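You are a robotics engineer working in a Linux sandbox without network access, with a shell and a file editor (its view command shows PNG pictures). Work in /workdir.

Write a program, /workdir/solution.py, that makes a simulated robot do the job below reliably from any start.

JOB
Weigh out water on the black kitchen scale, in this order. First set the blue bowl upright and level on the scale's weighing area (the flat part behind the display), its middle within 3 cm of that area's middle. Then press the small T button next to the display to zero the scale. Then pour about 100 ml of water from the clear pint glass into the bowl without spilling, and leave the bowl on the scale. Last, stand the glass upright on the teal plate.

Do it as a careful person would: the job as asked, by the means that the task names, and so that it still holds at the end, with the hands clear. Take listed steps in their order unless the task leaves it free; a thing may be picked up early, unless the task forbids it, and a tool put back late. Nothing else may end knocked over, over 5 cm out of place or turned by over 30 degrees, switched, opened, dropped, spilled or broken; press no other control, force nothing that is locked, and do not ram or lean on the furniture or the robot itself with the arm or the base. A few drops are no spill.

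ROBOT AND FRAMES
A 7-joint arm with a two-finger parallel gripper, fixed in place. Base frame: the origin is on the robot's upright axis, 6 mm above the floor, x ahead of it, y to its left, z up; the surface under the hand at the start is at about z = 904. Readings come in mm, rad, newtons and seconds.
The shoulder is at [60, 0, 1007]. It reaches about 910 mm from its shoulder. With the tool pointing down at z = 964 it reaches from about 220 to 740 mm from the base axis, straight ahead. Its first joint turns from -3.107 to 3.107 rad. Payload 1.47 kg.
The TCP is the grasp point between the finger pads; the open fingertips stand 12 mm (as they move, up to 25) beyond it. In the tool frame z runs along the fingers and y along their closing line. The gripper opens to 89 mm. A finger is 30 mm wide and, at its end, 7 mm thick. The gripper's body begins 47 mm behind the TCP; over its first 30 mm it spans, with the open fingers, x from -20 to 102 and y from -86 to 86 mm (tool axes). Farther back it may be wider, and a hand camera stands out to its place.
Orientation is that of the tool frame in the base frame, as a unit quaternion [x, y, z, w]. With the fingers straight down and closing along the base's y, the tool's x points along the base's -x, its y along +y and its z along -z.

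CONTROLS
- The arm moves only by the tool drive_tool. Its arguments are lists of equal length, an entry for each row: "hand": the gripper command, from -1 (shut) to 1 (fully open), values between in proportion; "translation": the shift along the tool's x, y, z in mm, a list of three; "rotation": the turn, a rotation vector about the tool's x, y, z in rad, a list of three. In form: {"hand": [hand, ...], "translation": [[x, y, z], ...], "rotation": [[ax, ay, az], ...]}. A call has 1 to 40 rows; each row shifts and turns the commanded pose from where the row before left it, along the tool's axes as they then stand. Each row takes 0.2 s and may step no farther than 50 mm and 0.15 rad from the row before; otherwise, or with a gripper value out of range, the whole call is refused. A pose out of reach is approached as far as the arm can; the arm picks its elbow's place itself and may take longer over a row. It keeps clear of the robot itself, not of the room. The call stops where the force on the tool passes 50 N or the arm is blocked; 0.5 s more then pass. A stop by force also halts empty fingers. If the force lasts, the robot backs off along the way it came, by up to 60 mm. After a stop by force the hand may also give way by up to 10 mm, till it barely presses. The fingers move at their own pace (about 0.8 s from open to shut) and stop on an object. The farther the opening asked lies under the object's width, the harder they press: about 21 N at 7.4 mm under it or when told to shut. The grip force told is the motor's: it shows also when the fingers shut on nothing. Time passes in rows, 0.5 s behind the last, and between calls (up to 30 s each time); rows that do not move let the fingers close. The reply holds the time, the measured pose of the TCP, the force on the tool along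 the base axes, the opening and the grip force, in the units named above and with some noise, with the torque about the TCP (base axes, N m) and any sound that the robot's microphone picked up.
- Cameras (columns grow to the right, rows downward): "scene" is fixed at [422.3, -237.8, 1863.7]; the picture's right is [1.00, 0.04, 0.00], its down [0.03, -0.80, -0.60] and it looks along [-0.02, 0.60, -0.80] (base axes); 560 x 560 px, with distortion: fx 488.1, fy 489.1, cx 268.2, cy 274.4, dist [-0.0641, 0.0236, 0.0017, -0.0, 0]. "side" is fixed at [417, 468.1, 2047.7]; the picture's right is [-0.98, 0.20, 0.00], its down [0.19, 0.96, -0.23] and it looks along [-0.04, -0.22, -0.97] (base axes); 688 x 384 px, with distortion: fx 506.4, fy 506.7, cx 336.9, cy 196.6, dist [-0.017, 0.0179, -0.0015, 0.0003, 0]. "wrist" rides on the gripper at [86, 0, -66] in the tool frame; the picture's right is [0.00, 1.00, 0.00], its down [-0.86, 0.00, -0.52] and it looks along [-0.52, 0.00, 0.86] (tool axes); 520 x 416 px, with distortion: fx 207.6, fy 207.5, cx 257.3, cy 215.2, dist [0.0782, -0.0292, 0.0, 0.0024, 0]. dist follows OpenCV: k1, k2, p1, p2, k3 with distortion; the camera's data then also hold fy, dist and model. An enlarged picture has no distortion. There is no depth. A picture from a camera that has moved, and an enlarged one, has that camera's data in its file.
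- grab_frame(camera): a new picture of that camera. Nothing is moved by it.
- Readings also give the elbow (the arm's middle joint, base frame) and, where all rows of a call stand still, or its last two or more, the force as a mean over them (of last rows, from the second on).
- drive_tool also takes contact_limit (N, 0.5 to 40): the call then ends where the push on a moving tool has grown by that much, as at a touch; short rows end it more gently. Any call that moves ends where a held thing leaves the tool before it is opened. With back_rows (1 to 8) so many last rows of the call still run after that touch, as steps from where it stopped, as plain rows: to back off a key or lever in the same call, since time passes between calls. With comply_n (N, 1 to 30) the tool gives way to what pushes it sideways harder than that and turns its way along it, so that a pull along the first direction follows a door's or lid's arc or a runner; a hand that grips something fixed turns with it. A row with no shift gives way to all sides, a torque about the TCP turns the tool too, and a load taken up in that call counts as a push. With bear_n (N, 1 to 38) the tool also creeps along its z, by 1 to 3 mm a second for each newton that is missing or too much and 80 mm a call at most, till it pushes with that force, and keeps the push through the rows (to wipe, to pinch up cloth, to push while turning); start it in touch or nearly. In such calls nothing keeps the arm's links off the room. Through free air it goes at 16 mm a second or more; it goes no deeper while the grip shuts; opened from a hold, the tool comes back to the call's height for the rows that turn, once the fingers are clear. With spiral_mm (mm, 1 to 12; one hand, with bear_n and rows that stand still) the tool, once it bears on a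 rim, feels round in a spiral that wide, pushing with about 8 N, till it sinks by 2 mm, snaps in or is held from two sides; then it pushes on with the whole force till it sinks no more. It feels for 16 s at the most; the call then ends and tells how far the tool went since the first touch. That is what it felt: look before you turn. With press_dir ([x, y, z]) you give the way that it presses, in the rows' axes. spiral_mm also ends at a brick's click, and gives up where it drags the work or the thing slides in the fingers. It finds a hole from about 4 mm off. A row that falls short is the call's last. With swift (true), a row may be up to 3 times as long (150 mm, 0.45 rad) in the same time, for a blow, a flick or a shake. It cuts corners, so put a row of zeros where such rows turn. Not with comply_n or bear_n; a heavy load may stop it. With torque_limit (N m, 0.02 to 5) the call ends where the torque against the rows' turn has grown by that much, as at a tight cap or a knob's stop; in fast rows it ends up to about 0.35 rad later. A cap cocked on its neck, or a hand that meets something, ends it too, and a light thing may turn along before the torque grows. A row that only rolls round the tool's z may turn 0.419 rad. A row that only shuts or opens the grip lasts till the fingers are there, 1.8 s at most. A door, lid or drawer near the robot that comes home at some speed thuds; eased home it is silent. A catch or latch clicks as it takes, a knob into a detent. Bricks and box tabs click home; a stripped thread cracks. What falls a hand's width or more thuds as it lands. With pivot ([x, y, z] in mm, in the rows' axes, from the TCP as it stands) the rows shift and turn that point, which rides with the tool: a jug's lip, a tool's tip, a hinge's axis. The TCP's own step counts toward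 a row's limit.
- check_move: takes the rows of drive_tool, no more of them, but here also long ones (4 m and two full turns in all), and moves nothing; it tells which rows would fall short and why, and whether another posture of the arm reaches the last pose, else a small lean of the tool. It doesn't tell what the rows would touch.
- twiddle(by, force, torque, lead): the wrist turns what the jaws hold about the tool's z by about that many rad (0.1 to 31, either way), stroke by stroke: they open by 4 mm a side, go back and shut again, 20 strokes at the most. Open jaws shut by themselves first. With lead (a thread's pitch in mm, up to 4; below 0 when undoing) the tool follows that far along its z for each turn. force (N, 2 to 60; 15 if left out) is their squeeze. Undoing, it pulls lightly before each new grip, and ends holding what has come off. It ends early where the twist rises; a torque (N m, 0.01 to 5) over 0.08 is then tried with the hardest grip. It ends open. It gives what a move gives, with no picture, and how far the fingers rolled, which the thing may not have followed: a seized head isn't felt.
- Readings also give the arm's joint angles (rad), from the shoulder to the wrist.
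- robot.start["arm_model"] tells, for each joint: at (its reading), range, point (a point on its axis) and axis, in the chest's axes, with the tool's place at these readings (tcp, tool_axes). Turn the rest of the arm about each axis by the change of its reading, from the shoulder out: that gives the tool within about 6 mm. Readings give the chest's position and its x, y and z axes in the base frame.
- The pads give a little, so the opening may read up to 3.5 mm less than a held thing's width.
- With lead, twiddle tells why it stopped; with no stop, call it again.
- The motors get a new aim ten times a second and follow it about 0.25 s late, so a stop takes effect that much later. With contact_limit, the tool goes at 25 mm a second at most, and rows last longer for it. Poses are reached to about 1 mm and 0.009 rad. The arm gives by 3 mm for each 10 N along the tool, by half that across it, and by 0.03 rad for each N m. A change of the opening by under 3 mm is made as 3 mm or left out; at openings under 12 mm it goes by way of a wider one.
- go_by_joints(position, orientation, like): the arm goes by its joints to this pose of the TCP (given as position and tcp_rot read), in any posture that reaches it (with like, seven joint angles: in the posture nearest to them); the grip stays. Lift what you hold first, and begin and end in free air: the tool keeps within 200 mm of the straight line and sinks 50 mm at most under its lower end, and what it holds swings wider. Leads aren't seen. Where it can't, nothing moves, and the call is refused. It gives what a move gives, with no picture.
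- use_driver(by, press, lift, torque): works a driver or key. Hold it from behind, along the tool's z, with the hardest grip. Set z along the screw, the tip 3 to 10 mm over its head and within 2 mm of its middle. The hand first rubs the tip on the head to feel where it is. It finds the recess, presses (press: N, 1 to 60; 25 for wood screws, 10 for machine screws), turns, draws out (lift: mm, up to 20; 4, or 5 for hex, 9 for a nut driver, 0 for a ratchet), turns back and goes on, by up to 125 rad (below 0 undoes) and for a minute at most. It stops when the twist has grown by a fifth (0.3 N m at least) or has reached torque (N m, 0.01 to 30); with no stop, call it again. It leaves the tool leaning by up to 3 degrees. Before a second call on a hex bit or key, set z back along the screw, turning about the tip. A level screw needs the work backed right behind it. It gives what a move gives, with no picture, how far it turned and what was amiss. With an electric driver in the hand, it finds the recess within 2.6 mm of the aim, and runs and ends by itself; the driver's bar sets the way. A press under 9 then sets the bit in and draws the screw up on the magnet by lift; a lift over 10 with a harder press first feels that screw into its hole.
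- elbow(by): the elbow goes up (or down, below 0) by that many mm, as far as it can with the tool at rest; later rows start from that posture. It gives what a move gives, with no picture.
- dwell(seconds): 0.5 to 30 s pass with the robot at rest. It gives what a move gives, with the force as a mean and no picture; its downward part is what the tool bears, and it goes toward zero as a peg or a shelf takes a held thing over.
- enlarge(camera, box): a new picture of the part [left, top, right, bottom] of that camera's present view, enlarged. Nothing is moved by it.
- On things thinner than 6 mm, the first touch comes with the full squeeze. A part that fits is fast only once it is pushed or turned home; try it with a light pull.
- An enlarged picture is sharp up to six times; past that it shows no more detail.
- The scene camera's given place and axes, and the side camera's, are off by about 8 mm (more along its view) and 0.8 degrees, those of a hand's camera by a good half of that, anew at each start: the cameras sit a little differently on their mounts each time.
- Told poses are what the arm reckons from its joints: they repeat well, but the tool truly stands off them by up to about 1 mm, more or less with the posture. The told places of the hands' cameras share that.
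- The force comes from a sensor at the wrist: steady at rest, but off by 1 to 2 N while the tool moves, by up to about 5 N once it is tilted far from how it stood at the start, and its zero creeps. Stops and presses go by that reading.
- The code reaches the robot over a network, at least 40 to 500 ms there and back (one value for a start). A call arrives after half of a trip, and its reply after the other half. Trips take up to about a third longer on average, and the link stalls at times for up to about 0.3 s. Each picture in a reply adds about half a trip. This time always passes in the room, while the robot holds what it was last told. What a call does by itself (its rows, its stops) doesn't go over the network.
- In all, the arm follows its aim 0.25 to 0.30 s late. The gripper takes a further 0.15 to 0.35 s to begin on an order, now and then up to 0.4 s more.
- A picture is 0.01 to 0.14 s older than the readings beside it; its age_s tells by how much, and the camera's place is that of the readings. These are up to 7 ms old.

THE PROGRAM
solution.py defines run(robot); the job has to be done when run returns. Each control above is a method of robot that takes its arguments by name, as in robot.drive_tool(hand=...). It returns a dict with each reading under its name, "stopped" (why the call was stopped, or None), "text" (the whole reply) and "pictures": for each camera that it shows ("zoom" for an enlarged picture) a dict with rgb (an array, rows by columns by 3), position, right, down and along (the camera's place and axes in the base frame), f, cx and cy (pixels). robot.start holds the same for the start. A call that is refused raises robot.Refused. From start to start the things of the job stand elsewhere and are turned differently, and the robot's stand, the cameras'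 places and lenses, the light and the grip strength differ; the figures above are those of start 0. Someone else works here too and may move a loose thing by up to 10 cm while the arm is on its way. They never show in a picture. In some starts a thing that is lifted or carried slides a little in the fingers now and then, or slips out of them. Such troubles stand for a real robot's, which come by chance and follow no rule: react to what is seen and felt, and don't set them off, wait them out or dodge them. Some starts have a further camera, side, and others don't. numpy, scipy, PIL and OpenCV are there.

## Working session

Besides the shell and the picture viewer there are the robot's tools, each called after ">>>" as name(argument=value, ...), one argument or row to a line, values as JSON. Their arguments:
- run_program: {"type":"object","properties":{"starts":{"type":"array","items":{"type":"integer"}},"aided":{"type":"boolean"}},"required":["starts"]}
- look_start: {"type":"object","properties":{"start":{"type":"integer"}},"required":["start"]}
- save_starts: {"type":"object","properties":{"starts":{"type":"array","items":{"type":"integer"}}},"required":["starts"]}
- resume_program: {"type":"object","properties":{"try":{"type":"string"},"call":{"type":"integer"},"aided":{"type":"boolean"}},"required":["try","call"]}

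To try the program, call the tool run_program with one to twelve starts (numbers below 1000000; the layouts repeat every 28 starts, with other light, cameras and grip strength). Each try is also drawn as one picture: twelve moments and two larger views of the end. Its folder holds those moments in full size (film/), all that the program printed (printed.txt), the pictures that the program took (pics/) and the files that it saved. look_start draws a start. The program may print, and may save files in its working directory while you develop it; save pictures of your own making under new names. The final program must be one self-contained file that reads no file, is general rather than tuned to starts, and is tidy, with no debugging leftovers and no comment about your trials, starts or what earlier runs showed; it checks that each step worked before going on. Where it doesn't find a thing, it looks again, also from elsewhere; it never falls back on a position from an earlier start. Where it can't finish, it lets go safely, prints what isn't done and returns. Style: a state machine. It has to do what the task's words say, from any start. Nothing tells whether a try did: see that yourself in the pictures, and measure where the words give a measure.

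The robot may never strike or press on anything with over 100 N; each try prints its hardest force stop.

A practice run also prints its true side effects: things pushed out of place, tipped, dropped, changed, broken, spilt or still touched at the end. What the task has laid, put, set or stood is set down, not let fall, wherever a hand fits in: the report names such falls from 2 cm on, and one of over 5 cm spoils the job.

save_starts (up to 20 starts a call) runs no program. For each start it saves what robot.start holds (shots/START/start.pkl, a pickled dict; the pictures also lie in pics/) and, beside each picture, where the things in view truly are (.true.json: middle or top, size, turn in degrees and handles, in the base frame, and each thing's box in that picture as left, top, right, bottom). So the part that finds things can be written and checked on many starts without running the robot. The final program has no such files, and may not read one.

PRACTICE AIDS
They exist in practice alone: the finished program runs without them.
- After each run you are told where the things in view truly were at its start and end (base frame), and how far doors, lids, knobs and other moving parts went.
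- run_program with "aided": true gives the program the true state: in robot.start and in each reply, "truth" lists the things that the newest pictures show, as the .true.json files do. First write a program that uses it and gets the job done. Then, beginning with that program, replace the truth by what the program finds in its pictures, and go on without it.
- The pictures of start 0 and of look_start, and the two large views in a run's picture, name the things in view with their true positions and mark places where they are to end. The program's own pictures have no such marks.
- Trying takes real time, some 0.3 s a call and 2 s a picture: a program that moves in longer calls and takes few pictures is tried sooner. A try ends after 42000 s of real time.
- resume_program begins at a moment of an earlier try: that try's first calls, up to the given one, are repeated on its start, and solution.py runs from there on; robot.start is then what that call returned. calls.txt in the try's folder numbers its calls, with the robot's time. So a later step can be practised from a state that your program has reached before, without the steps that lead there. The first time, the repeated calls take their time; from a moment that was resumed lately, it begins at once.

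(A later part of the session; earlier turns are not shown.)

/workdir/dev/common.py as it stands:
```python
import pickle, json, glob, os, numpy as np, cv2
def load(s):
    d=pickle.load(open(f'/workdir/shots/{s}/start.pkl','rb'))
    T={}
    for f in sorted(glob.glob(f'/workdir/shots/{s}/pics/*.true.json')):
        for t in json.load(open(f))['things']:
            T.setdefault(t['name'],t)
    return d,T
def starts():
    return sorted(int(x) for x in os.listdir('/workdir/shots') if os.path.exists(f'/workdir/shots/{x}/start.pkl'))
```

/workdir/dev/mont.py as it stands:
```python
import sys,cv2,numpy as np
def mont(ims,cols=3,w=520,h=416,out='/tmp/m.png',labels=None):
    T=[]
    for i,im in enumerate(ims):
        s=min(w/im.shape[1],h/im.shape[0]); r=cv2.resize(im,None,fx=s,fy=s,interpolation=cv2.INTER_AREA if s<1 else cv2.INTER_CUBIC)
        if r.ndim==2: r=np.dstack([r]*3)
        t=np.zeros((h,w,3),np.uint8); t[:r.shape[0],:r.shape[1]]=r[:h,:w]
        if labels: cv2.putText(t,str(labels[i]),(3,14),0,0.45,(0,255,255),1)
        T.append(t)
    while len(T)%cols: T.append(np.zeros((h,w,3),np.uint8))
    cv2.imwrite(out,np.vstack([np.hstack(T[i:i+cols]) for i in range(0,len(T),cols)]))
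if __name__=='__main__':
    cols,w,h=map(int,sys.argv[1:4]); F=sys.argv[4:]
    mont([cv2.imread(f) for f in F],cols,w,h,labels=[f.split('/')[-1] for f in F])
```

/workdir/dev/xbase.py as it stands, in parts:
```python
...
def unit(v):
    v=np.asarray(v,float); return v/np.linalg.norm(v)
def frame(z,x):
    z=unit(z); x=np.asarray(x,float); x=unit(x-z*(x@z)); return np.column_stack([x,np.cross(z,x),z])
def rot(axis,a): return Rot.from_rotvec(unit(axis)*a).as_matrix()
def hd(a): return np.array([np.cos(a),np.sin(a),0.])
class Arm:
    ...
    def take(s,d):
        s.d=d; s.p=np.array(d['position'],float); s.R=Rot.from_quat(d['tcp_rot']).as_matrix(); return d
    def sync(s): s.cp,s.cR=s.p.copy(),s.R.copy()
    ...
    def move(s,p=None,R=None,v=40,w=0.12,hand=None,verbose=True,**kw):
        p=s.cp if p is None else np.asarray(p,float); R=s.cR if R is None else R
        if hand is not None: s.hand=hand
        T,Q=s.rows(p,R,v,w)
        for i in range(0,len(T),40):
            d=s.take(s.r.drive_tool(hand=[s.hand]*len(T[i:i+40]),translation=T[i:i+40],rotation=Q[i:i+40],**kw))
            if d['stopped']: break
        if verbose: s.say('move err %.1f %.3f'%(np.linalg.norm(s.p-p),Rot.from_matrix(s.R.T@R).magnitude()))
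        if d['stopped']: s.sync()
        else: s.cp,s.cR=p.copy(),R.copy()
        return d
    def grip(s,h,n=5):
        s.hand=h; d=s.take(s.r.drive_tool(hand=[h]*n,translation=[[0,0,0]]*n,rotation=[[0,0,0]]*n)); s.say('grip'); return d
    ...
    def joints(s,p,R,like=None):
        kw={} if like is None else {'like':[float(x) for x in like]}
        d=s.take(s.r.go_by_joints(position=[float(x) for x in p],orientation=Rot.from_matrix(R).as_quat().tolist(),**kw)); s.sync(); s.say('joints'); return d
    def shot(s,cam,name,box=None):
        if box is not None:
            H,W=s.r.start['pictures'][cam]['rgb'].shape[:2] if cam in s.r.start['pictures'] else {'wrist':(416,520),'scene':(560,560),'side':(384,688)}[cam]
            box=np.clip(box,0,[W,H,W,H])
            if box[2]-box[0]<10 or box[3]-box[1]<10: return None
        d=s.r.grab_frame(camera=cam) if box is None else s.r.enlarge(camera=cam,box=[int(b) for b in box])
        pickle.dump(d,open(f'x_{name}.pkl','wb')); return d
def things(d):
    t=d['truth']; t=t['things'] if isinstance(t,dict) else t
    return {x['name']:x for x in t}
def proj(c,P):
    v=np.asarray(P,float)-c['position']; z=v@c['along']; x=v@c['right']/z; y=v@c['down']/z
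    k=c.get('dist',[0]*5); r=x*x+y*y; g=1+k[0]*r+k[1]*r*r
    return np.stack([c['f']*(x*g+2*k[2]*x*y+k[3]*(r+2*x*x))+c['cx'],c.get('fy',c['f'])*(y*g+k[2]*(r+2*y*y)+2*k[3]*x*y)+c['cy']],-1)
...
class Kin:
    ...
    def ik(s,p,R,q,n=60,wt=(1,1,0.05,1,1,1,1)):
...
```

View /tmp/m.png

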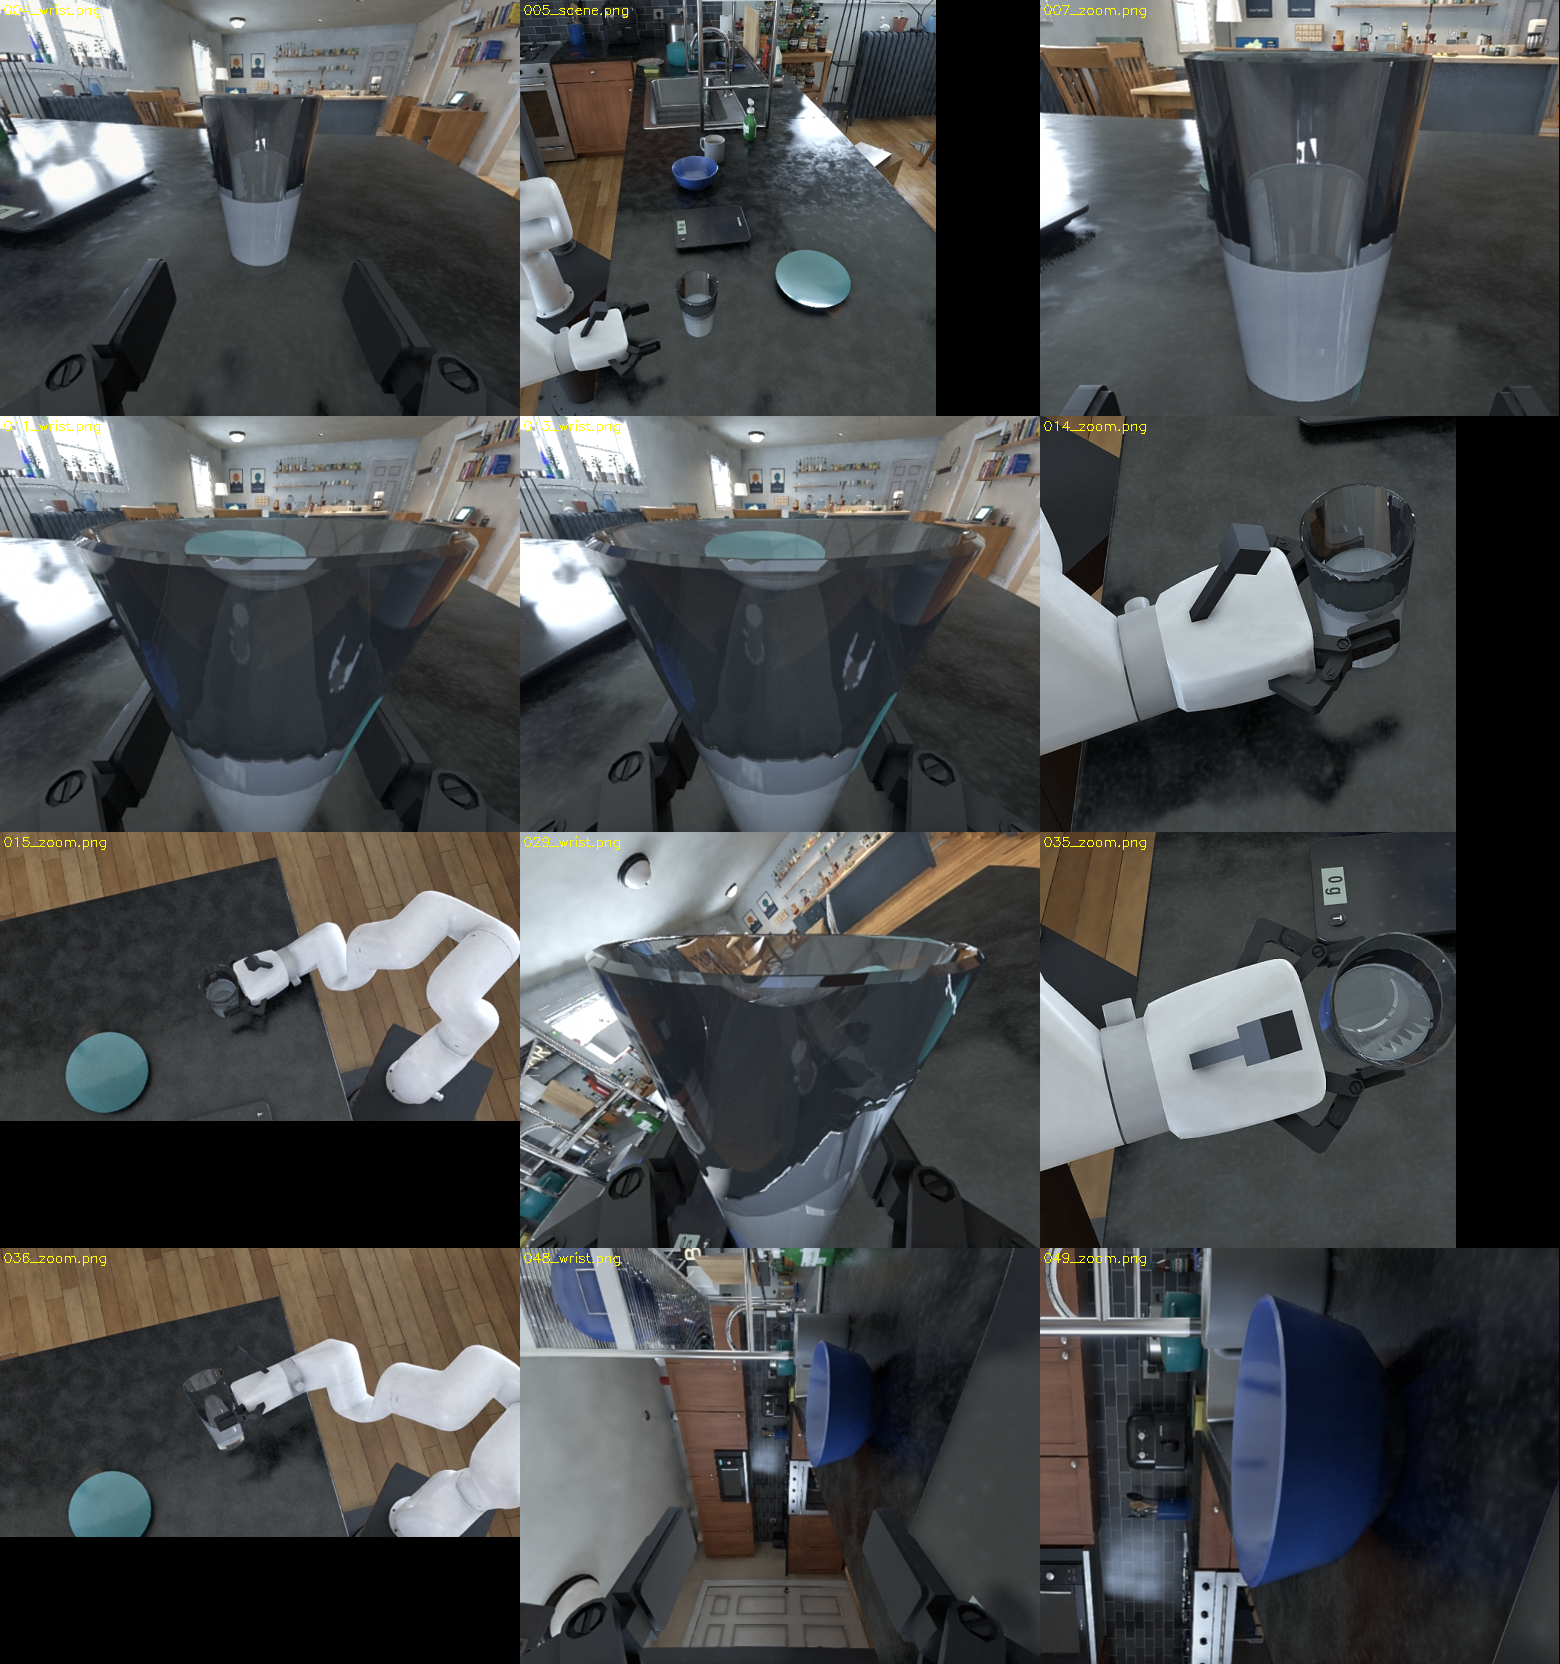

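```bash
cd /workdir/dev; python3 -c "
from common import *
from xbase import *
from mont import mont
d,T=load(8)
L=lambda n:list(pickle.load(open(f'/workdir/runs/005_start8/x_{n}.pkl','rb'))['pictures'].values())[0]
ims=[]
a=np.linspace(0,2*np.pi,60)
for n,o,prof in (('bz','pint glass',[(0,30),(10,28),(70,36.5),(148,43)]),('bowlz','prep bowl',[(71,80),(50,72.5),(20,58),(0,35)]),('d','pint glass',[(0,30),(70,36.5),(148,43)])):
    c=L(n); im=(255*(c['rgb']/255.)**0.6).astype(np.uint8); im=cv2.resize(im,None,fx=1.5,fy=1.5); p=np.array(T[o]['centre']);p[2]=911.4
    for h,r in prof:
        u=proj(c,p+np.c_[r*np.cos(a),r*np.sin(a),h+0*a])
        for x in u: cv2.circle(im,(int(x[0]*1.5),int(x[1]*1.5)),1,(255,255,0),-1)
    ims.append(im[...,::-1])
mont(ims[:2],2,780,624)
"

```

```text
(no output)
```

View /tmp/m.png

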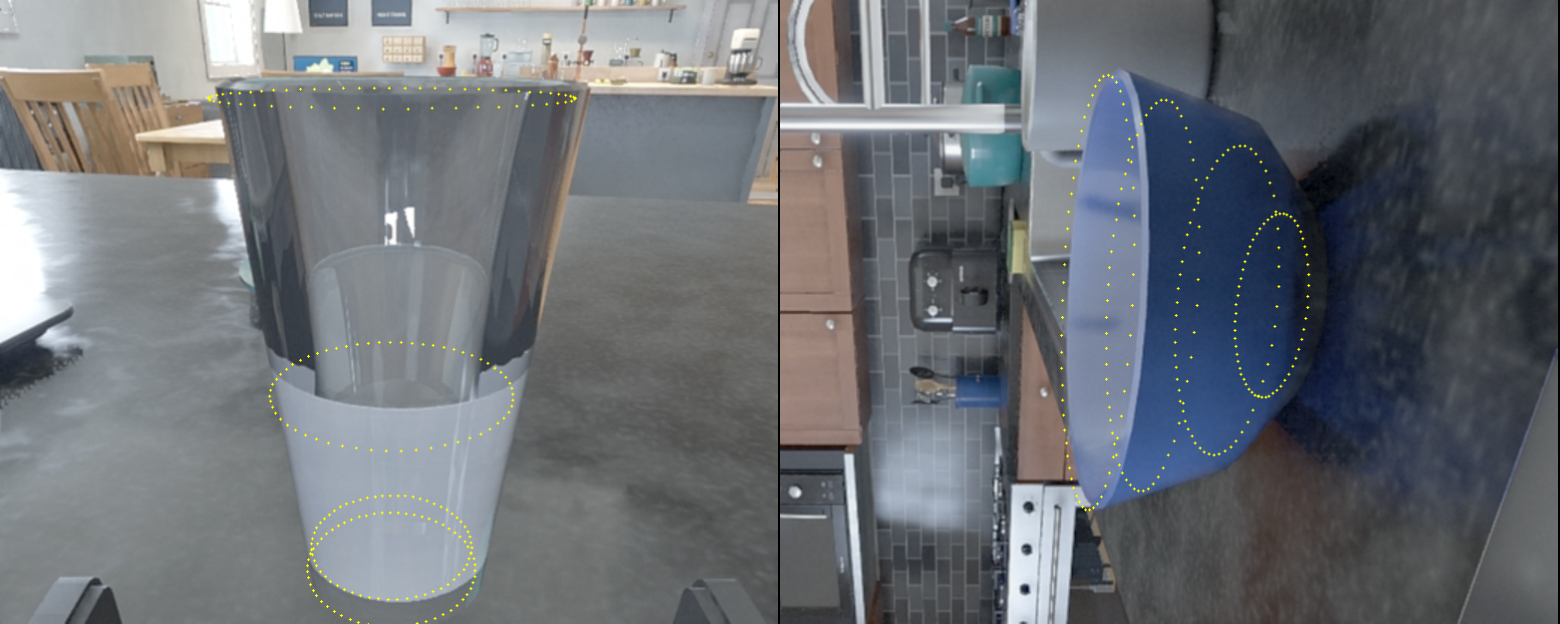

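```bash
cd /workdir; cat > dev/x3.py <<'E'
def run(robot):
    A=Arm(robot); T=things(robot.start); K=Kin(robot.start)
    pan=np.array(T['kitchen scale pan']['top']); yaw=np.radians(T['kitchen scale pan']['yaw'])
    ex,ey=hd(yaw),hd(yaw+np.pi/2); z0=pan[2]-18
    disp=pan-104*ey
    def tr(n):
        t=things(A.d).get(n); print('   ',n,t and (t['centre'],t.get('tilt'),t.get('yaw'),t.get('now')))
    def dshot(name,cams=('scene',)):
        for cam in cams:
            u=proj(robot.start['pictures'][cam],disp); A.shot(cam,name+cam,[u[0]-40,u[1]-40,u[0]+40,u[1]+40])
    b=np.array(T['prep bowl']['centre']); b[2]=z0
    lean=np.radians(20)
    def bpose(c,az):
        z=hd(az)*np.sin(lean)-Z*np.cos(lean); return c+Z*71-hd(az)*78+z*18,frame(z,hd(az+np.pi/2))
    az=np.arctan2(b[1],b[0]-60); p,R=bpose(b,az)
    A.move(p-R[:,2]*150,R,hand=0); A.move(p-R[:,2]*70); A.shot('wrist','bpre'); tr('prep bowl')
    A.move(p,v=10); A.grip(-1); tr('prep bowl'); A.shot('wrist','bgrip')
    A.move(p+Z*15,v=5); tr('prep bowl');A.move(p+Z*60,v=15); tr('prep bowl'); A.shot('wrist','blift')
    az=np.arctan2(pan[1],pan[0]-60); p,R=bpose(pan,az)
    A.move(p+Z*40,R,v=25); tr('prep bowl'); A.shot('wrist','bover')
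    A.move(p+Z*12,v=15); A.move(p-Z*5,v=2,contact_limit=3); tr('prep bowl'); A.grip(-0.3); tr('prep bowl')
    A.move(A.cp-R[:,2]*100,v=20); dshot('d0')
    btn=pan+55*ex-104*ey+Z*3
    out=unit((btn-pan)*[1,1,0]); z=-Z*np.cos(0.25)-out*np.sin(0.25); R=frame(z,np.cross(out,Z))
    A.move(btn-z*150,R,hand=-1); A.shot('wrist','t1'); A.move(btn-z*40,v=25); A.shot('wrist','t2'); A.shot('scene','t2s')
    A.move(btn-z*5,v=1.5,contact_limit=6); tr('kitchen scale tare button'); print((A.p-btn)@z); print(A.d['text'])
    A.move(btn-z*150,v=30); dshot('d1')
    g=np.array(T['pint glass']['centre']); g[2]=z0
    az=np.arctan2(g[1],g[0]-60); h=az+np.radians(45); R=frame(hd(h),Z)
    A.move(A.cp+Z*150)
    p=g-hd(h)*110+Z*300
    q,ok=K.ik(p,R,[az-0.5,0,0,2.5,2,1.3,-2.6],200)
    d=A.joints(p,R,q)
    A.move(g-hd(h)*110+Z*70,hand=1); A.move(g+Z*70-hd(h)*2,v=15); A.grip(-1)
    A.move(A.cp+Z*30,v=10); A.move(A.cp+Z*90,v=25); tr('pint glass')
    h=np.arctan2(pan[1],pan[0]-60)+np.radians(40); R0=frame(hd(h),Z); e=R0[:,1]
    lip=np.array([78,43,2.])
    def pp(t):
        R=R0@rot(Z,t); hh=71+np.interp(np.degrees(t),[0,40,55,70,90],[175,90,55,38,30])
        return pan-e*25+Z*hh-R@lip,R
    A.move(*pp(0),v=25,w=0.08); A.move(*pp(np.radians(40)),v=15,w=0.05); A.move(*pp(np.radians(55)),v=15,w=0.03)
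    for t in np.arange(56,84,1.5):
        A.move(*pp(np.radians(t)),w=0.01,verbose=False); d=A.take(robot.dwell(seconds=2)); print(t,d['time_s'],d['mean force'],d['stopped'],things(d)['pint glass']['tilt'],[k for k in d if 'sound' in k or 'hear' in k])
        dshot('p%03d'%(t*10))
        if t in (65,71,77):
            A.shot('wrist','pw%d'%t); u=proj(robot.start['pictures']['side'],pan); A.shot('side','ps%d'%t,[u[0]-70,u[1]-50,u[0]+70,u[1]+50])
    A.move(*pp(np.radians(55)),v=15,w=0.05);A.move(*pp(np.radians(40)),v=15,w=0.05);A.move(*pp(0),v=20,w=0.08); dshot('d2'); print(things(A.d))
    pl=np.array(T['side plate']['centre']); pl[2]=z0+9; h=np.arctan2(pl[1],pl[0]-60)+np.radians(25); R=frame(hd(h),Z)
    A.move(pl+Z*200,R,v=25,w=0.08); A.move(pl+Z*85,v=20); A.move(pl+Z*60,v=2,contact_limit=3); A.grip(1); tr('pint glass'); A.move(A.cp-hd(h)*100,v=20)
E
cat dev/xbase.py dev/x3.py > solution.py
```

```text
(no output)
```

>>> run_program(
  starts=[6],
  aided=true,
)

```text
start 6: the program ran to its end; ended at 192 s after 106 calls; force stops 0; side effects: spilled 191 ml or g; something was spilt; picture: runs/006_start6/film.png
truly, at the start (base frame, mm): prep bowl middle [544.0, 359.0, 945.0], turned -66.0 degrees; kitchen scale pan top [658.0, 120.0, 927.0], turned -92.0 degrees; kitchen scale tare button middle [552.0, 69.0, 928.0], slid to -0.0 (shut 0.0, open 2.0); pint glass middle [510.0, -33.0, 983.0], turned 25.0 degrees; side plate middle [890.0, -152.0, 919.0], turned 52.0 degrees
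truly, at the end (base frame, mm): prep bowl middle [544.0, 359.0, 945.0], turned -66.0 degrees; kitchen scale pan top [658.0, 120.0, 927.0], turned -92.0 degrees; kitchen scale tare button middle [552.0, 69.0, 928.0], slid to -0.0 (shut 0.0, open 2.0); pint glass middle [893.0, -150.0, 989.0], turned 15.0 degrees; side plate middle [890.0, -152.0, 919.0], turned 52.0 degrees; kitchen scale middle [640.0, 121.0, 918.0], turned -92.0 degrees
truly, parts that move: kitchen scale tare button slides from 0 (shut) to 2 (open) mm: -0 at the start, -0 to -0 on the way, -0 at the end; peninsula second drawer slides from 0 (shut) to 410 (open) mm: 0 at the start, 0 to 0 on the way, 0 at the end
12, -1.557] None 
move err 1.4 0.006 t 173.7 p [571.6, 186.1, 1057.1] F [0.7, 0.9, -2.7] T [0.09, 0.21, -0.04] w 72.0 26.9 q [-0.384, -0.105, 0.44, 2.449, 2.157, 1.107, -1.777] None 
move err 1.2 0.003 t 176.5 p [603.2, 160.8, 1096.1] F [0.6, 0.2, -2.6] T [0.09, 0.23, 0.03] w 72.0 27.1 q [-0.422, -0.08, 0.415, 2.316, 2.044, 1.082, -2.349] None 
{'prep bowl': {'name': 'prep bowl', 'centre': [544.0, 359.0, 945.0], 'size': [160.0, 152.0, 71.0], 'yaw': -66.0, 'tilt': 0, 'foot_top_z': [909.0, 980.0]}, 'kitchen scale pan': {'name': 'kitchen scale pan', 'top': [658.0, 120.0, 927.0], 'size': [146.0, 140.0], 'yaw': -92.0}, 'kitchen scale tare button': {'name': 'kitchen scale tare button', 'centre': [552.0, 69.0, 928.0], 'handles': [[552.0, 69.0, 930.0]], 'moves': 'slides', 'axis': [0.0, 0.0, -1.0], 'now': -0.0, 'shut_open': [0.0, 2.0]}, 'pint glass': {'name': 'pint glass', 'centre': [603.0, 161.0, 1100.0], 'size': [86.0, 82.0, 148.0], 'yaw': 48.0, 'tilt': 1, 'foot_top_z': [1025.0, 1174.0]}, 'side plate': {'name': 'side plate', 'centre': [890.0, -152.0, 919.0], 'size': [190.0, 181.0, 20.0], 'yaw':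 52.0, 'tilt': 0, 'foot_top_z': [909.0, 928.0]}, 'kitchen scale': {'name': 'kitchen scale', 'centre': [640.0, 121.0, 918.0], 'size': [170.0, 220.0, 18.0], 'yaw': -92.0, 'tilt': 0, 'foot_top_z': [909.0, 927.0]}, 'mug': {'name': 'mug', 'centre': [711.0, 543.0, 953.0], 'size': [117.0, 78.0, 88.0], 'yaw': 128.0, 'tilt': 0, 'foot_top_z': [909.0, 997.0], 'handles': [[679.0, 584.0, 959.0]]}}
move err 0.9 0.007 t 181.6 p [889.5, -152.1, 1118.8] F [-0.1, 0.3, -2.8] T [0.08, 0.18, -0.03] w 72.0 27.2 q [-0.398, 0.794, 0.265, 1.059, 1.913, 0.483, -2.155] None 
move err 1.7 0.008 t 183.8 p [889.0, -153.0, 1004.0] F [-0.2, -0.1, -2.0] T [0.05, 0.3, 0.02] w 71.2 23.7 q [-0.442, 0.915, 0.29, 1.145, 2.122, 0.599, -2.463] None 
move err 8.8 0.006 t 187.2 p [889.9, -152.2, 986.8] F [-0.1, 0.0, 0.7] T [0.04, 0.27, -0.03] w 71.2 24.0 q [-0.44, 0.941, 0.286, 1.141, 2.136, 0.613, -2.489] stopped in row 12: the force on the tool changed by as much as was asked; the commanded pose now lies on the row's line, as far along as the tool got 
grip t 189.6 p [889.8, -152.2, 986.8] F [-0.3, 0.1, 1.0] T [0.07, 0.26, -0.01] w 88.4 0.1 q [-0.442, 0.941, 0.286, 1.141, 2.138, 0.614, -2.491] None 
    pint glass ([893.0, -150.0, 989.0], 0, 15.0, None)
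move err 1.1 0.002 t 191.7 p [792.0, -177.5, 986.8] F [-0.1, 0.3, 0.8] T [0.08, 0.23, -0.03] w 88.4 0.0 q [-0.625, 0.641, 0.3, 1.653, 2.217, 0.819, -2.618] None
```

```bash
cd /workdir/runs/006_start6; cut -c1-260 printed.txt | sed -n 1,70p | grep -v -e ^chest -e ^elbow -e ^joint\ an; cd pics; python3 /workdir/dev/mont.py 4 390 312 $(ls *.png | grep -v -e 000 | head -8)
```

```text
move err 152.1 0.301 t 2.8 p [397.6, 155.0, 1165.9] F [-0.1, 0.5, 0.1] T [-0.02, 0.01, -0.02] w 43.9 0.0 q [-2.03, -1.499, 0.356, 1.829, 1.389, 2.7, 3.063] None 
move err 190.0 0.300 t 4.0 p [402.3, 159.9, 1137.2] F [0.4, 0.5, 0.0] T [-0.03, 0.08, 0.0] w 43.9 0.0 q [-2.042, -1.6, 0.356, 1.92, 1.436, 2.716, 3.063] None 
    prep bowl ([544.0, 359.0, 945.0], 0, -66.0, None)
move err 248.7 0.300 t 5.8 p [402.3, 159.8, 1137.3] F [0.5, 0.6, 0.1] T [-0.06, 0.1, 0.0] w 43.9 0.0 q [-2.042, -1.6, 0.356, 1.918, 1.436, 2.716, 3.063] None 
grip t 8.5 p [402.3, 159.8, 1137.3] F [0.5, 0.7, 0.3] T [-0.06, 0.1, -0.01] w 0.0 18.6 q [-2.042, -1.6, 0.356, 1.918, 1.436, 2.716, 3.063] None 
    prep bowl ([544.0, 359.0, 945.0], 0, -66.0, None)
move err 238.5 0.300 t 10.4 p [402.3, 159.8, 1137.3] F [0.3, 0.6, 0.2] T [-0.05, 0.08, -0.01] w 0.0 17.7 q [-2.042, -1.6, 0.356, 1.918, 1.436, 2.716, 3.063] None 
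    prep bowl ([544.0, 359.0, 945.0], 0, -66.0, None)
move err 211.1 0.300 t 11.6 p [402.3, 159.8, 1137.3] F [0.3, 0.6, 0.0] T [-0.05, 0.08, -0.01] w 0.0 18.7 q [-2.042, -1.6, 0.356, 1.918, 1.436, 2.716, 3.063] None 
    prep bowl ([544.0, 359.0, 945.0], 0, -66.0, None)
move err 225.2 0.727 t 13.4 p [402.3, 159.8, 1137.3] F [0.4, 0.5, 0.3] T [-0.04, 0.09, 0.0] w 0.0 19.0 q [-2.042, -1.6, 0.356, 1.918, 1.436, 2.716, 3.063] None 
    prep bowl ([544.0, 359.0, 945.0], 0, -66.0, None)
move err 225.0 0.727 t 15.3 p [400.9, 156.0, 1108.2] F [0.2, 0.3, -0.1] T [-0.02, 0.06, -0.01] w 0.0 19.0 q [-2.028, -1.688, 0.374, 2.018, 1.436, 2.709, 3.037] None 
move err 226.0 0.729 t 18.1 p [400.2, 155.7, 1092.2] F [0.1, 0.2, 0.2] T [0.0, 0.06, 0.0] w 0.0 18.9 q [-2.012, -1.735, 0.389, 2.07, 1.442, 2.697, 3.033] None 
    prep bowl ([544.0, 359.0, 945.0], 0, -66.0, None)
grip t 20.7 p [400.2, 155.6, 1092.3] F [0.1, 0.3, 0.1] T [-0.02, 0.05, -0.01] w 30.7 0.1 q [-2.012, -1.735, 0.389, 2.07, 1.442, 2.697, 3.033] None 
    prep bowl ([544.0, 359.0, 945.0], 0, -66.0, None)
move err 212.5 0.727 t 22.7 p [382.3, 138.1, 1189.0] F [0.1, 0.0, 0.0] T [0.04, 0.07, -0.01] w 30.7 0.1 q [-2.026, -1.414, 0.347, 1.78, 1.299, 2.697, 2.997] None 
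move err 183.6 0.729 t 24.9 p [387.4, 80.3, 1200.6] F [0.9, -0.2, -0.1] T [0.05, 0.15, 0.01] w 0.0 22.9 q [-2.061, -1.264, 0.478, 1.642, 1.103, 2.615, 2.606] None 
move err 195.5 0.729 t 27.6 p [394.0, 94.3, 1091.5] F [0.4, 0.3, 0.3] T [-0.03, 0.08, 0.01] w 0.0 22.3 q [-1.983, -1.597, 0.538, 2.012, 1.18, 2.557, 2.569] None 
move err 198.5 0.727 t 34.7 p [396.8, 98.6, 1056.0] F [0.2, 0.0, -0.3] T [0.03, 0.06, 0.0] w 0.0 22.4 q [-1.957, -1.702, 0.569, 2.112, 1.236, 2.548, 2.583] None 
    kitchen scale tare button ([552.0, 69.0, 928.0], None, None, -0.0)
-153.43168623261838
time_s: 34.7
position: [396.8, 98.6, 1056.0]
tcp_rot: [0.198, 0.978, 0.068, 0.018]
wrist_force: [0.2, 0.0, -0.3]
torque: [0.03, 0.06, 0.0]
gripper_width: 0.0
grasp_force: 22.4
joints allow a turn about the tool's z of: [0.524, -4.712]
move err 182.9 0.727 t 36.7 p [387.6, 81.2, 1199.5] F [0.2, -0.1, -0.3] T [0.04, 0.06, -0.01] w 0.0 22.1 q [-2.063, -1.271, 0.475, 1.644, 1.107, 2.618, 2.604] None 
move err 166.0 0.727 t 39.2 p [392.6, 93.7, 1325.0] F [0.5, 0.3, -0.4] T [-0.02, 0.09, 0.0] w 0.0 23.1 q [-2.143, -0.785, 0.571, 0.965, 1.319, 2.693, 3.06] None 
joints t 46.0 p [426.8, -104.6, 1209.2] F [0.3, 1.0, 0.9] T [0.07, 0.26, -0.09] w 0.0 22.9 q [-0.963, -0.508, -0.033, 2.447, 1.504, 1.689, -1.943] None 
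move err 0.7 0.003 t 48.1 p [426.9, -104.5, 978.5] F [0.5, 0.6, 0.5] T [0.09, 0.21, -0.04] w 88.9 0.1 q [-0.913, -0.024, -0.079, 2.642, 1.454, 1.639, -2.621] None 
move err 1.1 0.003 t 50.8 p [508.8, -33.5, 978.4] F [0.5, 0.7, 0.8] T [0.05, 0.25, -0.06] w 88.9 0.1 q [-0.714, -0.009, 0.101, 2.618, 1.782, 1.45, -2.623] None 
grip t 53.4 p [508.8, -34.0, 978.5] F [1.1, 0.4, 0.7] T [0.07, 0.35, -0.04] w 74.4 27.6 q [-0.716, -0.009, 0.101, 2.62, 1.784, 1.45, -2.621] None 
move err 0.7 0.003 t 55.0 p [508.3, -34.0, 1008.4] F [1.0, 0.9, -4.9] T [0.11, 0.2, -0.01] w 74.4 28.0 q [-0.709, -0.106, 0.098, 2.625, 1.778, 1.436, -2.531] None 
move err 0.5 0.001 t 56.8 p [508.7, -34.0, 1098.6] F [0.4, 0.8, -4.5] T [0.06, 0.25, -0.07] w 74.4 27.7 q [-0.754, -0.335, 0.143, 2.58, 1.758, 1.414, -2.255] None 
    pint glass ([510.0, -33.0, 1103.0], 0, 26.0, None)
move err 0.6 0.002 t 59.7 p [603.6, 161.5, 1094.9] F [0.5, 0.5, -4.6] T [0.08, 0.23, -0.02] w 73.3 24.7 q [-0.471, -0.077, 0.464, 2.318, 2.051, 1.089, -2.354] None 
move err 0.5 0.004 t 63.6 p [572.7, 186.3, 1056.1] F [0.0, 0.7, -4.7] T [0.07, 0.19, -0.08] w 72.3 27.2 q [-0.41, -0.103, 0.468, 2.447, 2.161, 1.107, -1.782] None 
move err 0.8 0.003 t 66.5 p [568.7, 189.8, 1043.6] F [0.3, 1.0, -4.4] T [0.04, 0.2, -0.08] w 72.3 27.1 q [-0.394, -0.084, 0.463, 2.466, 2.182, 1.115, -1.562] None 
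56.0 70.9 [0.28, 0.48, -4.63] None 56 []
57.5 76.0 [0.42, 0.74, -4.55] None 57 []
59.0 81.3 [0.33, 0.94, -4.5] None 59 []
60.5 86.5 [0.61, 0.85, -4.69] None 60 []
62.0 91.7 [0.43, 0.65, -4.48] None 62 []
63.5 96.9 [0.56, 0.48, -4.61] None 63 []
65.0 102.0 [0.45, 0.78, -4.5] None 64 []
66.5 108.3 [0.33, 0.75, -4.28] None 66 []
68.0 113.3 [1.02, 0.87, -4.06] None 67 []
69.5 118.5 [0.52, 0.92, -4.11] None 69 []
71.0 123.6 [0.54, 0.66, -3.95] None 70 []
72.5 130.0 [0.45, 0.74, -3.5] None 72 []
74.0 135.2 [0.81, 0.75, -3.37] None 73 []
75.5 140.3 [0.17, 0.8, -3.16] None 75 []
77.0 145.6 [0.55, 0.81, -3.39] None 77 []
78.5 152.2 [0.77, 0.89, -2.95] None 78 []
80.0 157.4 [0.16, 0.92, -2.73] None 79 []
81.5 162.6 [0.35, 0.63, -2.76] None 81 []
83.0 167.8 [0.16, 0.47, -2.61] None 82 []
move err 1.3 0.005 t 171.5 p [567.7, 189.8, 1044.6] F [0.8, 0.4, -2.1] T [0.01, 0.26, 0.03] w 72.0 26.8 q [-0.377, -0.089, 0.445, 2.468, 2.178, 1.112, -1.557] None 
move err 1.4 0.006 t 173.7 p [571.6, 186.1, 1057.1] F [0.7, 0.9, -2.7] T [0.09, 0.21, -0.04] w 72.0 26.9 q [-0.384, -0.105, 0.44, 2.449, 2.157, 1.107, -1.777] None 
move err 1.2 0.003 t 176.5 p [603.2, 160.8, 1096.1] F [0.6, 0.2, -2.6] T [0.09, 0.23, 0.03] w 72.0 27.1 q [-0.422, -0.08, 0.415, 2.316, 2.044, 1.082, -2.349] None 
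{'prep bowl': {'name': 'prep bowl', 'centre': [544.0, 359.0, 945.0], 'size': [160.0, 152.0, 71.0], 'yaw': -66.0, 'tilt': 0, 'foot_top_z': [909.0, 980.0]}, 'kitchen scale pan': {'name': 'kitchen scale pan', 'top': [658.0, 120.0, 927.0], 'size': [146.0, 140.0], 
```

View /tmp/m.png

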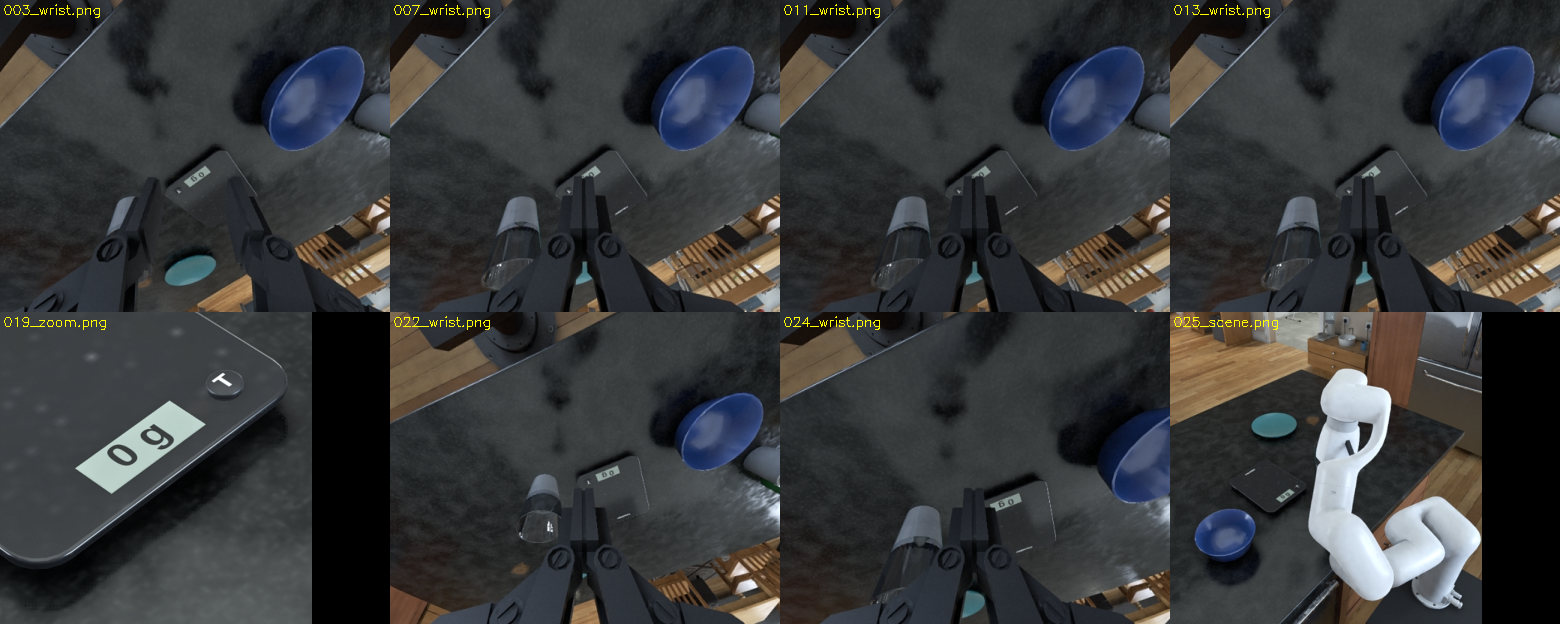

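```bash
cd /workdir; python3 - <<'E'
s=open('dev/x3.py').read()
s=s.replace("    A.move(p-R[:,2]*150,R,hand=0);","""    q,ok=K.ik(p+Z*280,R,[az,0,0,1.5,0,1.5,0],200); print(q,ok); A.joints(p+Z*280,R,q)
    A.move(p-R[:,2]*150,R,hand=0);""")
s=s.replace("; print(things(A.d))","").replace("R=frame(z,np.cross(out,Z))","R=frame(z,np.cross(out,Z))")
open('dev/x3.py','w').write(s)
s=open('dev/xbase.py').read()
s=s.replace("        if d['stopped']: s.sync()\n","        if not d['stopped'] and np.linalg.norm(s.p-p)>10: raise Exception('short')\n        if d['stopped']: s.sync()\n")
open('dev/xbase.py','w').write(s)
E
cat dev/xbase.py dev/x3.py > solution.py
```

```text
(no output)
```

>>> run_program(
  starts=[6],
  aided=true,
)

```text
start 6: the program crashed; ended at 36 s after 20 calls; force stops 0; side effects: water glass is still touched; picture: runs/007_start6/film.png
truly, at the start (base frame, mm): prep bowl middle [544.0, 359.0, 945.0], turned -66.0 degrees; kitchen scale pan top [658.0, 120.0, 927.0], turned -92.0 degrees; kitchen scale tare button middle [552.0, 69.0, 928.0], slid to -0.0 (shut 0.0, open 2.0); pint glass middle [510.0, -33.0, 983.0], turned 25.0 degrees; side plate middle [890.0, -152.0, 919.0], turned 52.0 degrees
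truly, at the end (base frame, mm): prep bowl middle [657.0, 122.0, 963.0], turned -89.0 degrees; kitchen scale pan top [658.0, 120.0, 927.0], turned -92.0 degrees; kitchen scale tare button middle [552.0, 69.0, 928.0], slid to -0.0 (shut 0.0, open 2.0); pint glass middle [513.0, -31.0, 984.0], turned 25.0 degrees; side plate middle [890.0, -152.0, 919.0], turned 52.0 degrees; kitchen scale middle [640.0, 121.0, 918.0], turned -92.0 degrees
truly, parts that move: kitchen scale tare button slides from 0 (shut) to 2 (open) mm: -0 at the start, -0 to -0 on the way, -0 at the end
, 0.1, -3.6] T [-0.11, 0.23, 0.0] w 8.1 27.8 q [0.405, -0.028, 0.23, 2.161, 0.012, 0.665, -1.581] None 
    prep bowl ([542.0, 360.0, 960.0], 2, -64.0, None)
move err 1.0 0.005 t 18.4 p [486.0, 315.3, 1023.3] F [0.0, 0.6, -3.5] T [-0.19, 0.23, -0.03] w 8.1 27.5 q [0.403, -0.073, 0.227, 2.073, 0.024, 0.794, -1.59] None 
    prep bowl ([542.0, 360.0, 1006.0], 2, -64.0, None)
move err 1.1 0.004 t 22.0 p [588.3, 105.1, 1020.9] F [0.0, 0.1, -3.7] T [-0.04, 0.25, 0.0] w 8.1 27.6 q [0.187, -0.042, 0.009, 2.049, 0.005, 0.787, -1.58] None 
    prep bowl ([657.0, 122.0, 1004.0], 2, -89.0, None)
move err 0.8 0.004 t 24.0 p [588.1, 105.3, 993.2] F [0.1, 0.1, -3.3] T [-0.04, 0.29, 0.0] w 8.1 28.2 q [0.187, -0.019, 0.009, 2.105, 0.005, 0.709, -1.58] None 
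move err 5.4 0.004 t 26.8 p [588.1, 105.2, 981.4] F [-0.5, -0.2, -1.5] T [-0.01, 0.23, 0.01] w 8.1 27.8 q [0.187, -0.007, 0.01, 2.128, 0.005, 0.674, -1.581] stopped in row 9: the force on the tool changed by as much as was asked; the commanded pose now lies on the row's line, as far along as the tool got 
    prep bowl ([657.0, 122.0, 964.0], 2, -89.0, None)
grip t 29.2 p [588.4, 105.4, 981.3] F [-0.1, 0.0, 0.0] T [0.03, 0.01, 0.0] w 31.2 0.0 q [0.187, -0.005, 0.01, 2.126, 0.005, 0.674, -1.581] None 
    prep bowl ([657.0, 122.0, 963.0], 0, -89.0, None)
move err 0.9 0.000 t 31.2 p [555.0, 99.1, 1075.9] F [0.3, 0.1, -0.3] T [0.01, 0.04, -0.01] w 31.2 0.1 q [0.185, -0.182, 0.01, 2.04, 0.005, 0.935, -1.58] None 
move err 0.6 0.007 t 33.5 p [519.1, 52.9, 1075.6] F [0.3, 0.1, -0.3] T [0.03, 0.06, 0.0] w 0.0 19.8 q [0.183, -0.25, -0.098, 2.063, 0.079, 1.091, -1.965] None 
move err 11.7 0.027 t 36.2 p [547.1, 64.8, 979.8] F [-0.2, 1.2, 15.5] T [-0.97, 0.19, -0.02] w 0.0 19.6 q [0.197, -0.101, -0.084, 2.194, 0.068, 0.805, -1.953] None 
Traceback (most recent call last):
  File "solution.py", line 114, in run
    A.move(btn-z*150,R,hand=-1); A.shot('wrist','t1'); A.move(btn-z*40,v=25); A.shot('wrist','t2'); A.shot('scene','t2s')
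                                                       ~~~~~~^^^^^^^^^^^^^^^
  File "solution.py", line 31, in move
    if not d['stopped'] and np.linalg.norm(s.p-p)>10: raise Exception('short')
                                                      ^^^^^^^^^^^^^^^^^^^^^^^^
Exception: short
```

```bash
cd /workdir; python3 - <<'E'
s=open('dev/x3.py').read()
s=s.replace("h=az+np.radians(45)","h=az+np.radians(75)").replace("A.shot('scene','t2s')","u=proj(robot.start['pictures']['scene'],A.p+Z*80); A.shot('scene','t2s',[u[0]-80,u[1]-80,u[0]+80,u[1]+80])")
s=s.replace("A.move(*pp(0),v=20,w=0.08); dshot('d2')","""R=R0@rot(Z,0.7); v=R@[-0.69,0.87,0.76]; c=disp+v*200/v[2]; A.move(c-R@[86,0,-66],R,v=20); c=A.shot('wrist','read')['pictures']['wrist']; u=proj(c,disp); A.shot('wrist','readz',[u[0]-60,u[1]-48,u[0]+60,u[1]+48]); A.move(None,R0); dshot('d2')""")
open('dev/x3.py','w').write(s)
E
cat dev/xbase.py dev/x3.py > solution.py
```

```text
(no output)
```

>>> run_program(
  starts=[19],
  aided=true,
)

```text
start 19: the program crashed; ended at 150 s after 101 calls; force stops 0; side effects: water glass tipped; spilled 13 ml or g; water glass is still touched; something was spilt; picture: runs/008_start19/film.png
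truly, at the start (base frame, mm): prep bowl middle [109.0, 555.0, 948.0], turned -44.0 degrees; kitchen scale pan top [337.0, 453.0, 930.0], turned -42.0 degrees; kitchen scale tare button middle [309.0, 339.0, 931.0], slid to -0.0 (shut 0.0, open 2.0); pint glass middle [343.0, 147.0, 986.0], turned 83.0 degrees; side plate middle [781.0, 296.0, 922.0], turned 72.0 degrees; kitchen scale middle [325.0, 439.0, 921.0], turned -42.0 degrees
truly, at the end (base frame, mm): prep bowl middle [335.0, 456.0, 966.0], turned -70.0 degrees; kitchen scale pan top [337.0, 453.0, 930.0], turned -42.0 degrees; kitchen scale tare button middle [309.0, 339.0, 931.0], slid to -0.0 (shut 0.0, open 2.0); pint glass middle [194.0, 318.0, 1067.0], turned 84.0 degrees; side plate middle [781.0, 296.0, 922.0], turned 72.0 degrees; kitchen scale middle [325.0, 439.0, 921.0], turned -42.0 degrees
truly, parts that move: kitchen scale tare button slides from 0 (shut) to 2 (open) mm: -0 at the start, -0 to 1.3 on the way, -0 at the end; peninsula second drawer slides from 0 (shut) to 410 (open) mm: 0 at the start, 0 to 0 on the way, 0 at the end
1, 2.735, 2.185, 1.344, -1.616] None 
move err 1.1 0.001 t 57.9 p [225.5, 433.4, 1047.1] F [-2.1, 1.3, -5.3] T [0.01, -0.02, -0.26] w 74.4 22.9 q [0.138, -0.476, 0.681, 2.758, 2.208, 1.34, -1.4] None 
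56.0 62.5 [-1.92, 1.07, -5.67] None 56 []
57.5 66.9 [-1.94, 1.12, -5.57] None 57 []
59.0 71.2 [-1.82, 1.19, -5.66] None 59 []
60.5 75.5 [-1.8, 1.14, -5.76] None 60 []
62.0 79.8 [-1.97, 1.03, -5.49] None 62 []
63.5 84.2 [-1.81, 1.11, -5.46] None 64 []
65.0 88.5 [-1.72, 1.16, -5.22] None 65 []
66.5 93.4 [-1.84, 1.04, -5.15] None 67 []
68.0 97.8 [-1.85, 1.18, -5.03] None 68 []
69.5 102.1 [-1.93, 1.1, -4.97] None 69 []
71.0 106.4 [-1.85, 1.09, -4.47] None 71 []
72.5 111.3 [-1.97, 1.14, -4.61] None 72 []
74.0 115.7 [-1.92, 1.12, -4.29] None 74 []
75.5 120.0 [-2.01, 1.09, -4.15] None 75 []
77.0 124.3 [-1.95, 1.24, -4.08] None 77 []
78.5 129.2 [-1.95, 1.3, -4.02] None 78 []
80.0 133.5 [-1.87, 1.16, -3.84] None 80 []
81.5 137.8 [-1.8, 1.2, -3.74] None 81 []
83.0 142.2 [-1.84, 1.28, -3.57] None 83 []
move err 1.6 0.004 t 145.2 p [223.7, 433.8, 1047.3] F [-1.7, 1.1, -3.4] T [0.03, 0.02, -0.22] w 74.4 22.9 q [0.164, -0.475, 0.663, 2.758, 2.21, 1.325, -1.4] None 
move err 1.5 0.005 t 147.2 p [229.5, 434.4, 1060.0] F [-1.5, 1.0, -3.6] T [0.04, 0.01, -0.2] w 74.4 23.0 q [0.11, -0.513, 0.691, 2.74, 2.196, 1.346, -1.604] None 
move err 28.1 0.006 t 149.8 p [191.2, 315.6, 1064.4] F [-1.8, 1.1, -3.7] T [0.06, 0.03, -0.26] w 74.4 22.8 q [0.401, -0.979, 0.112, 3.087, 1.815, 1.347, -1.419] None 
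Traceback (most recent call last):
  File "solution.py", line 136, in run
    A.move(*pp(np.radians(55)),v=15,w=0.05);A.move(*pp(np.radians(40)),v=15,w=0.05);R=R0@rot(Z,0.7); v=R@[-0.69,0.87,0.76]; c=disp+v*200/v[2]; A.move(c-R@[86,0,-66],R,v=20); c=A.shot('wrist','read')['pictures']['wrist']; u=proj(c,disp); A.shot('wrist','readz',[u[0]-60,u[1]-48,u[0]+60,u[1]+48]); A.move(None,R0); dshot('d2')
                                                                                                                                               ~~~~~~^^^^^^^^^^^^^^^^^^^^^^^
  File "solution.py", line 31, in move
    if not d['stopped'] and np.linalg.norm(s.p-p)>10: raise Exception('short')
                                                      ^^^^^^^^^^^^^^^^^^^^^^^^
Exception: short
```

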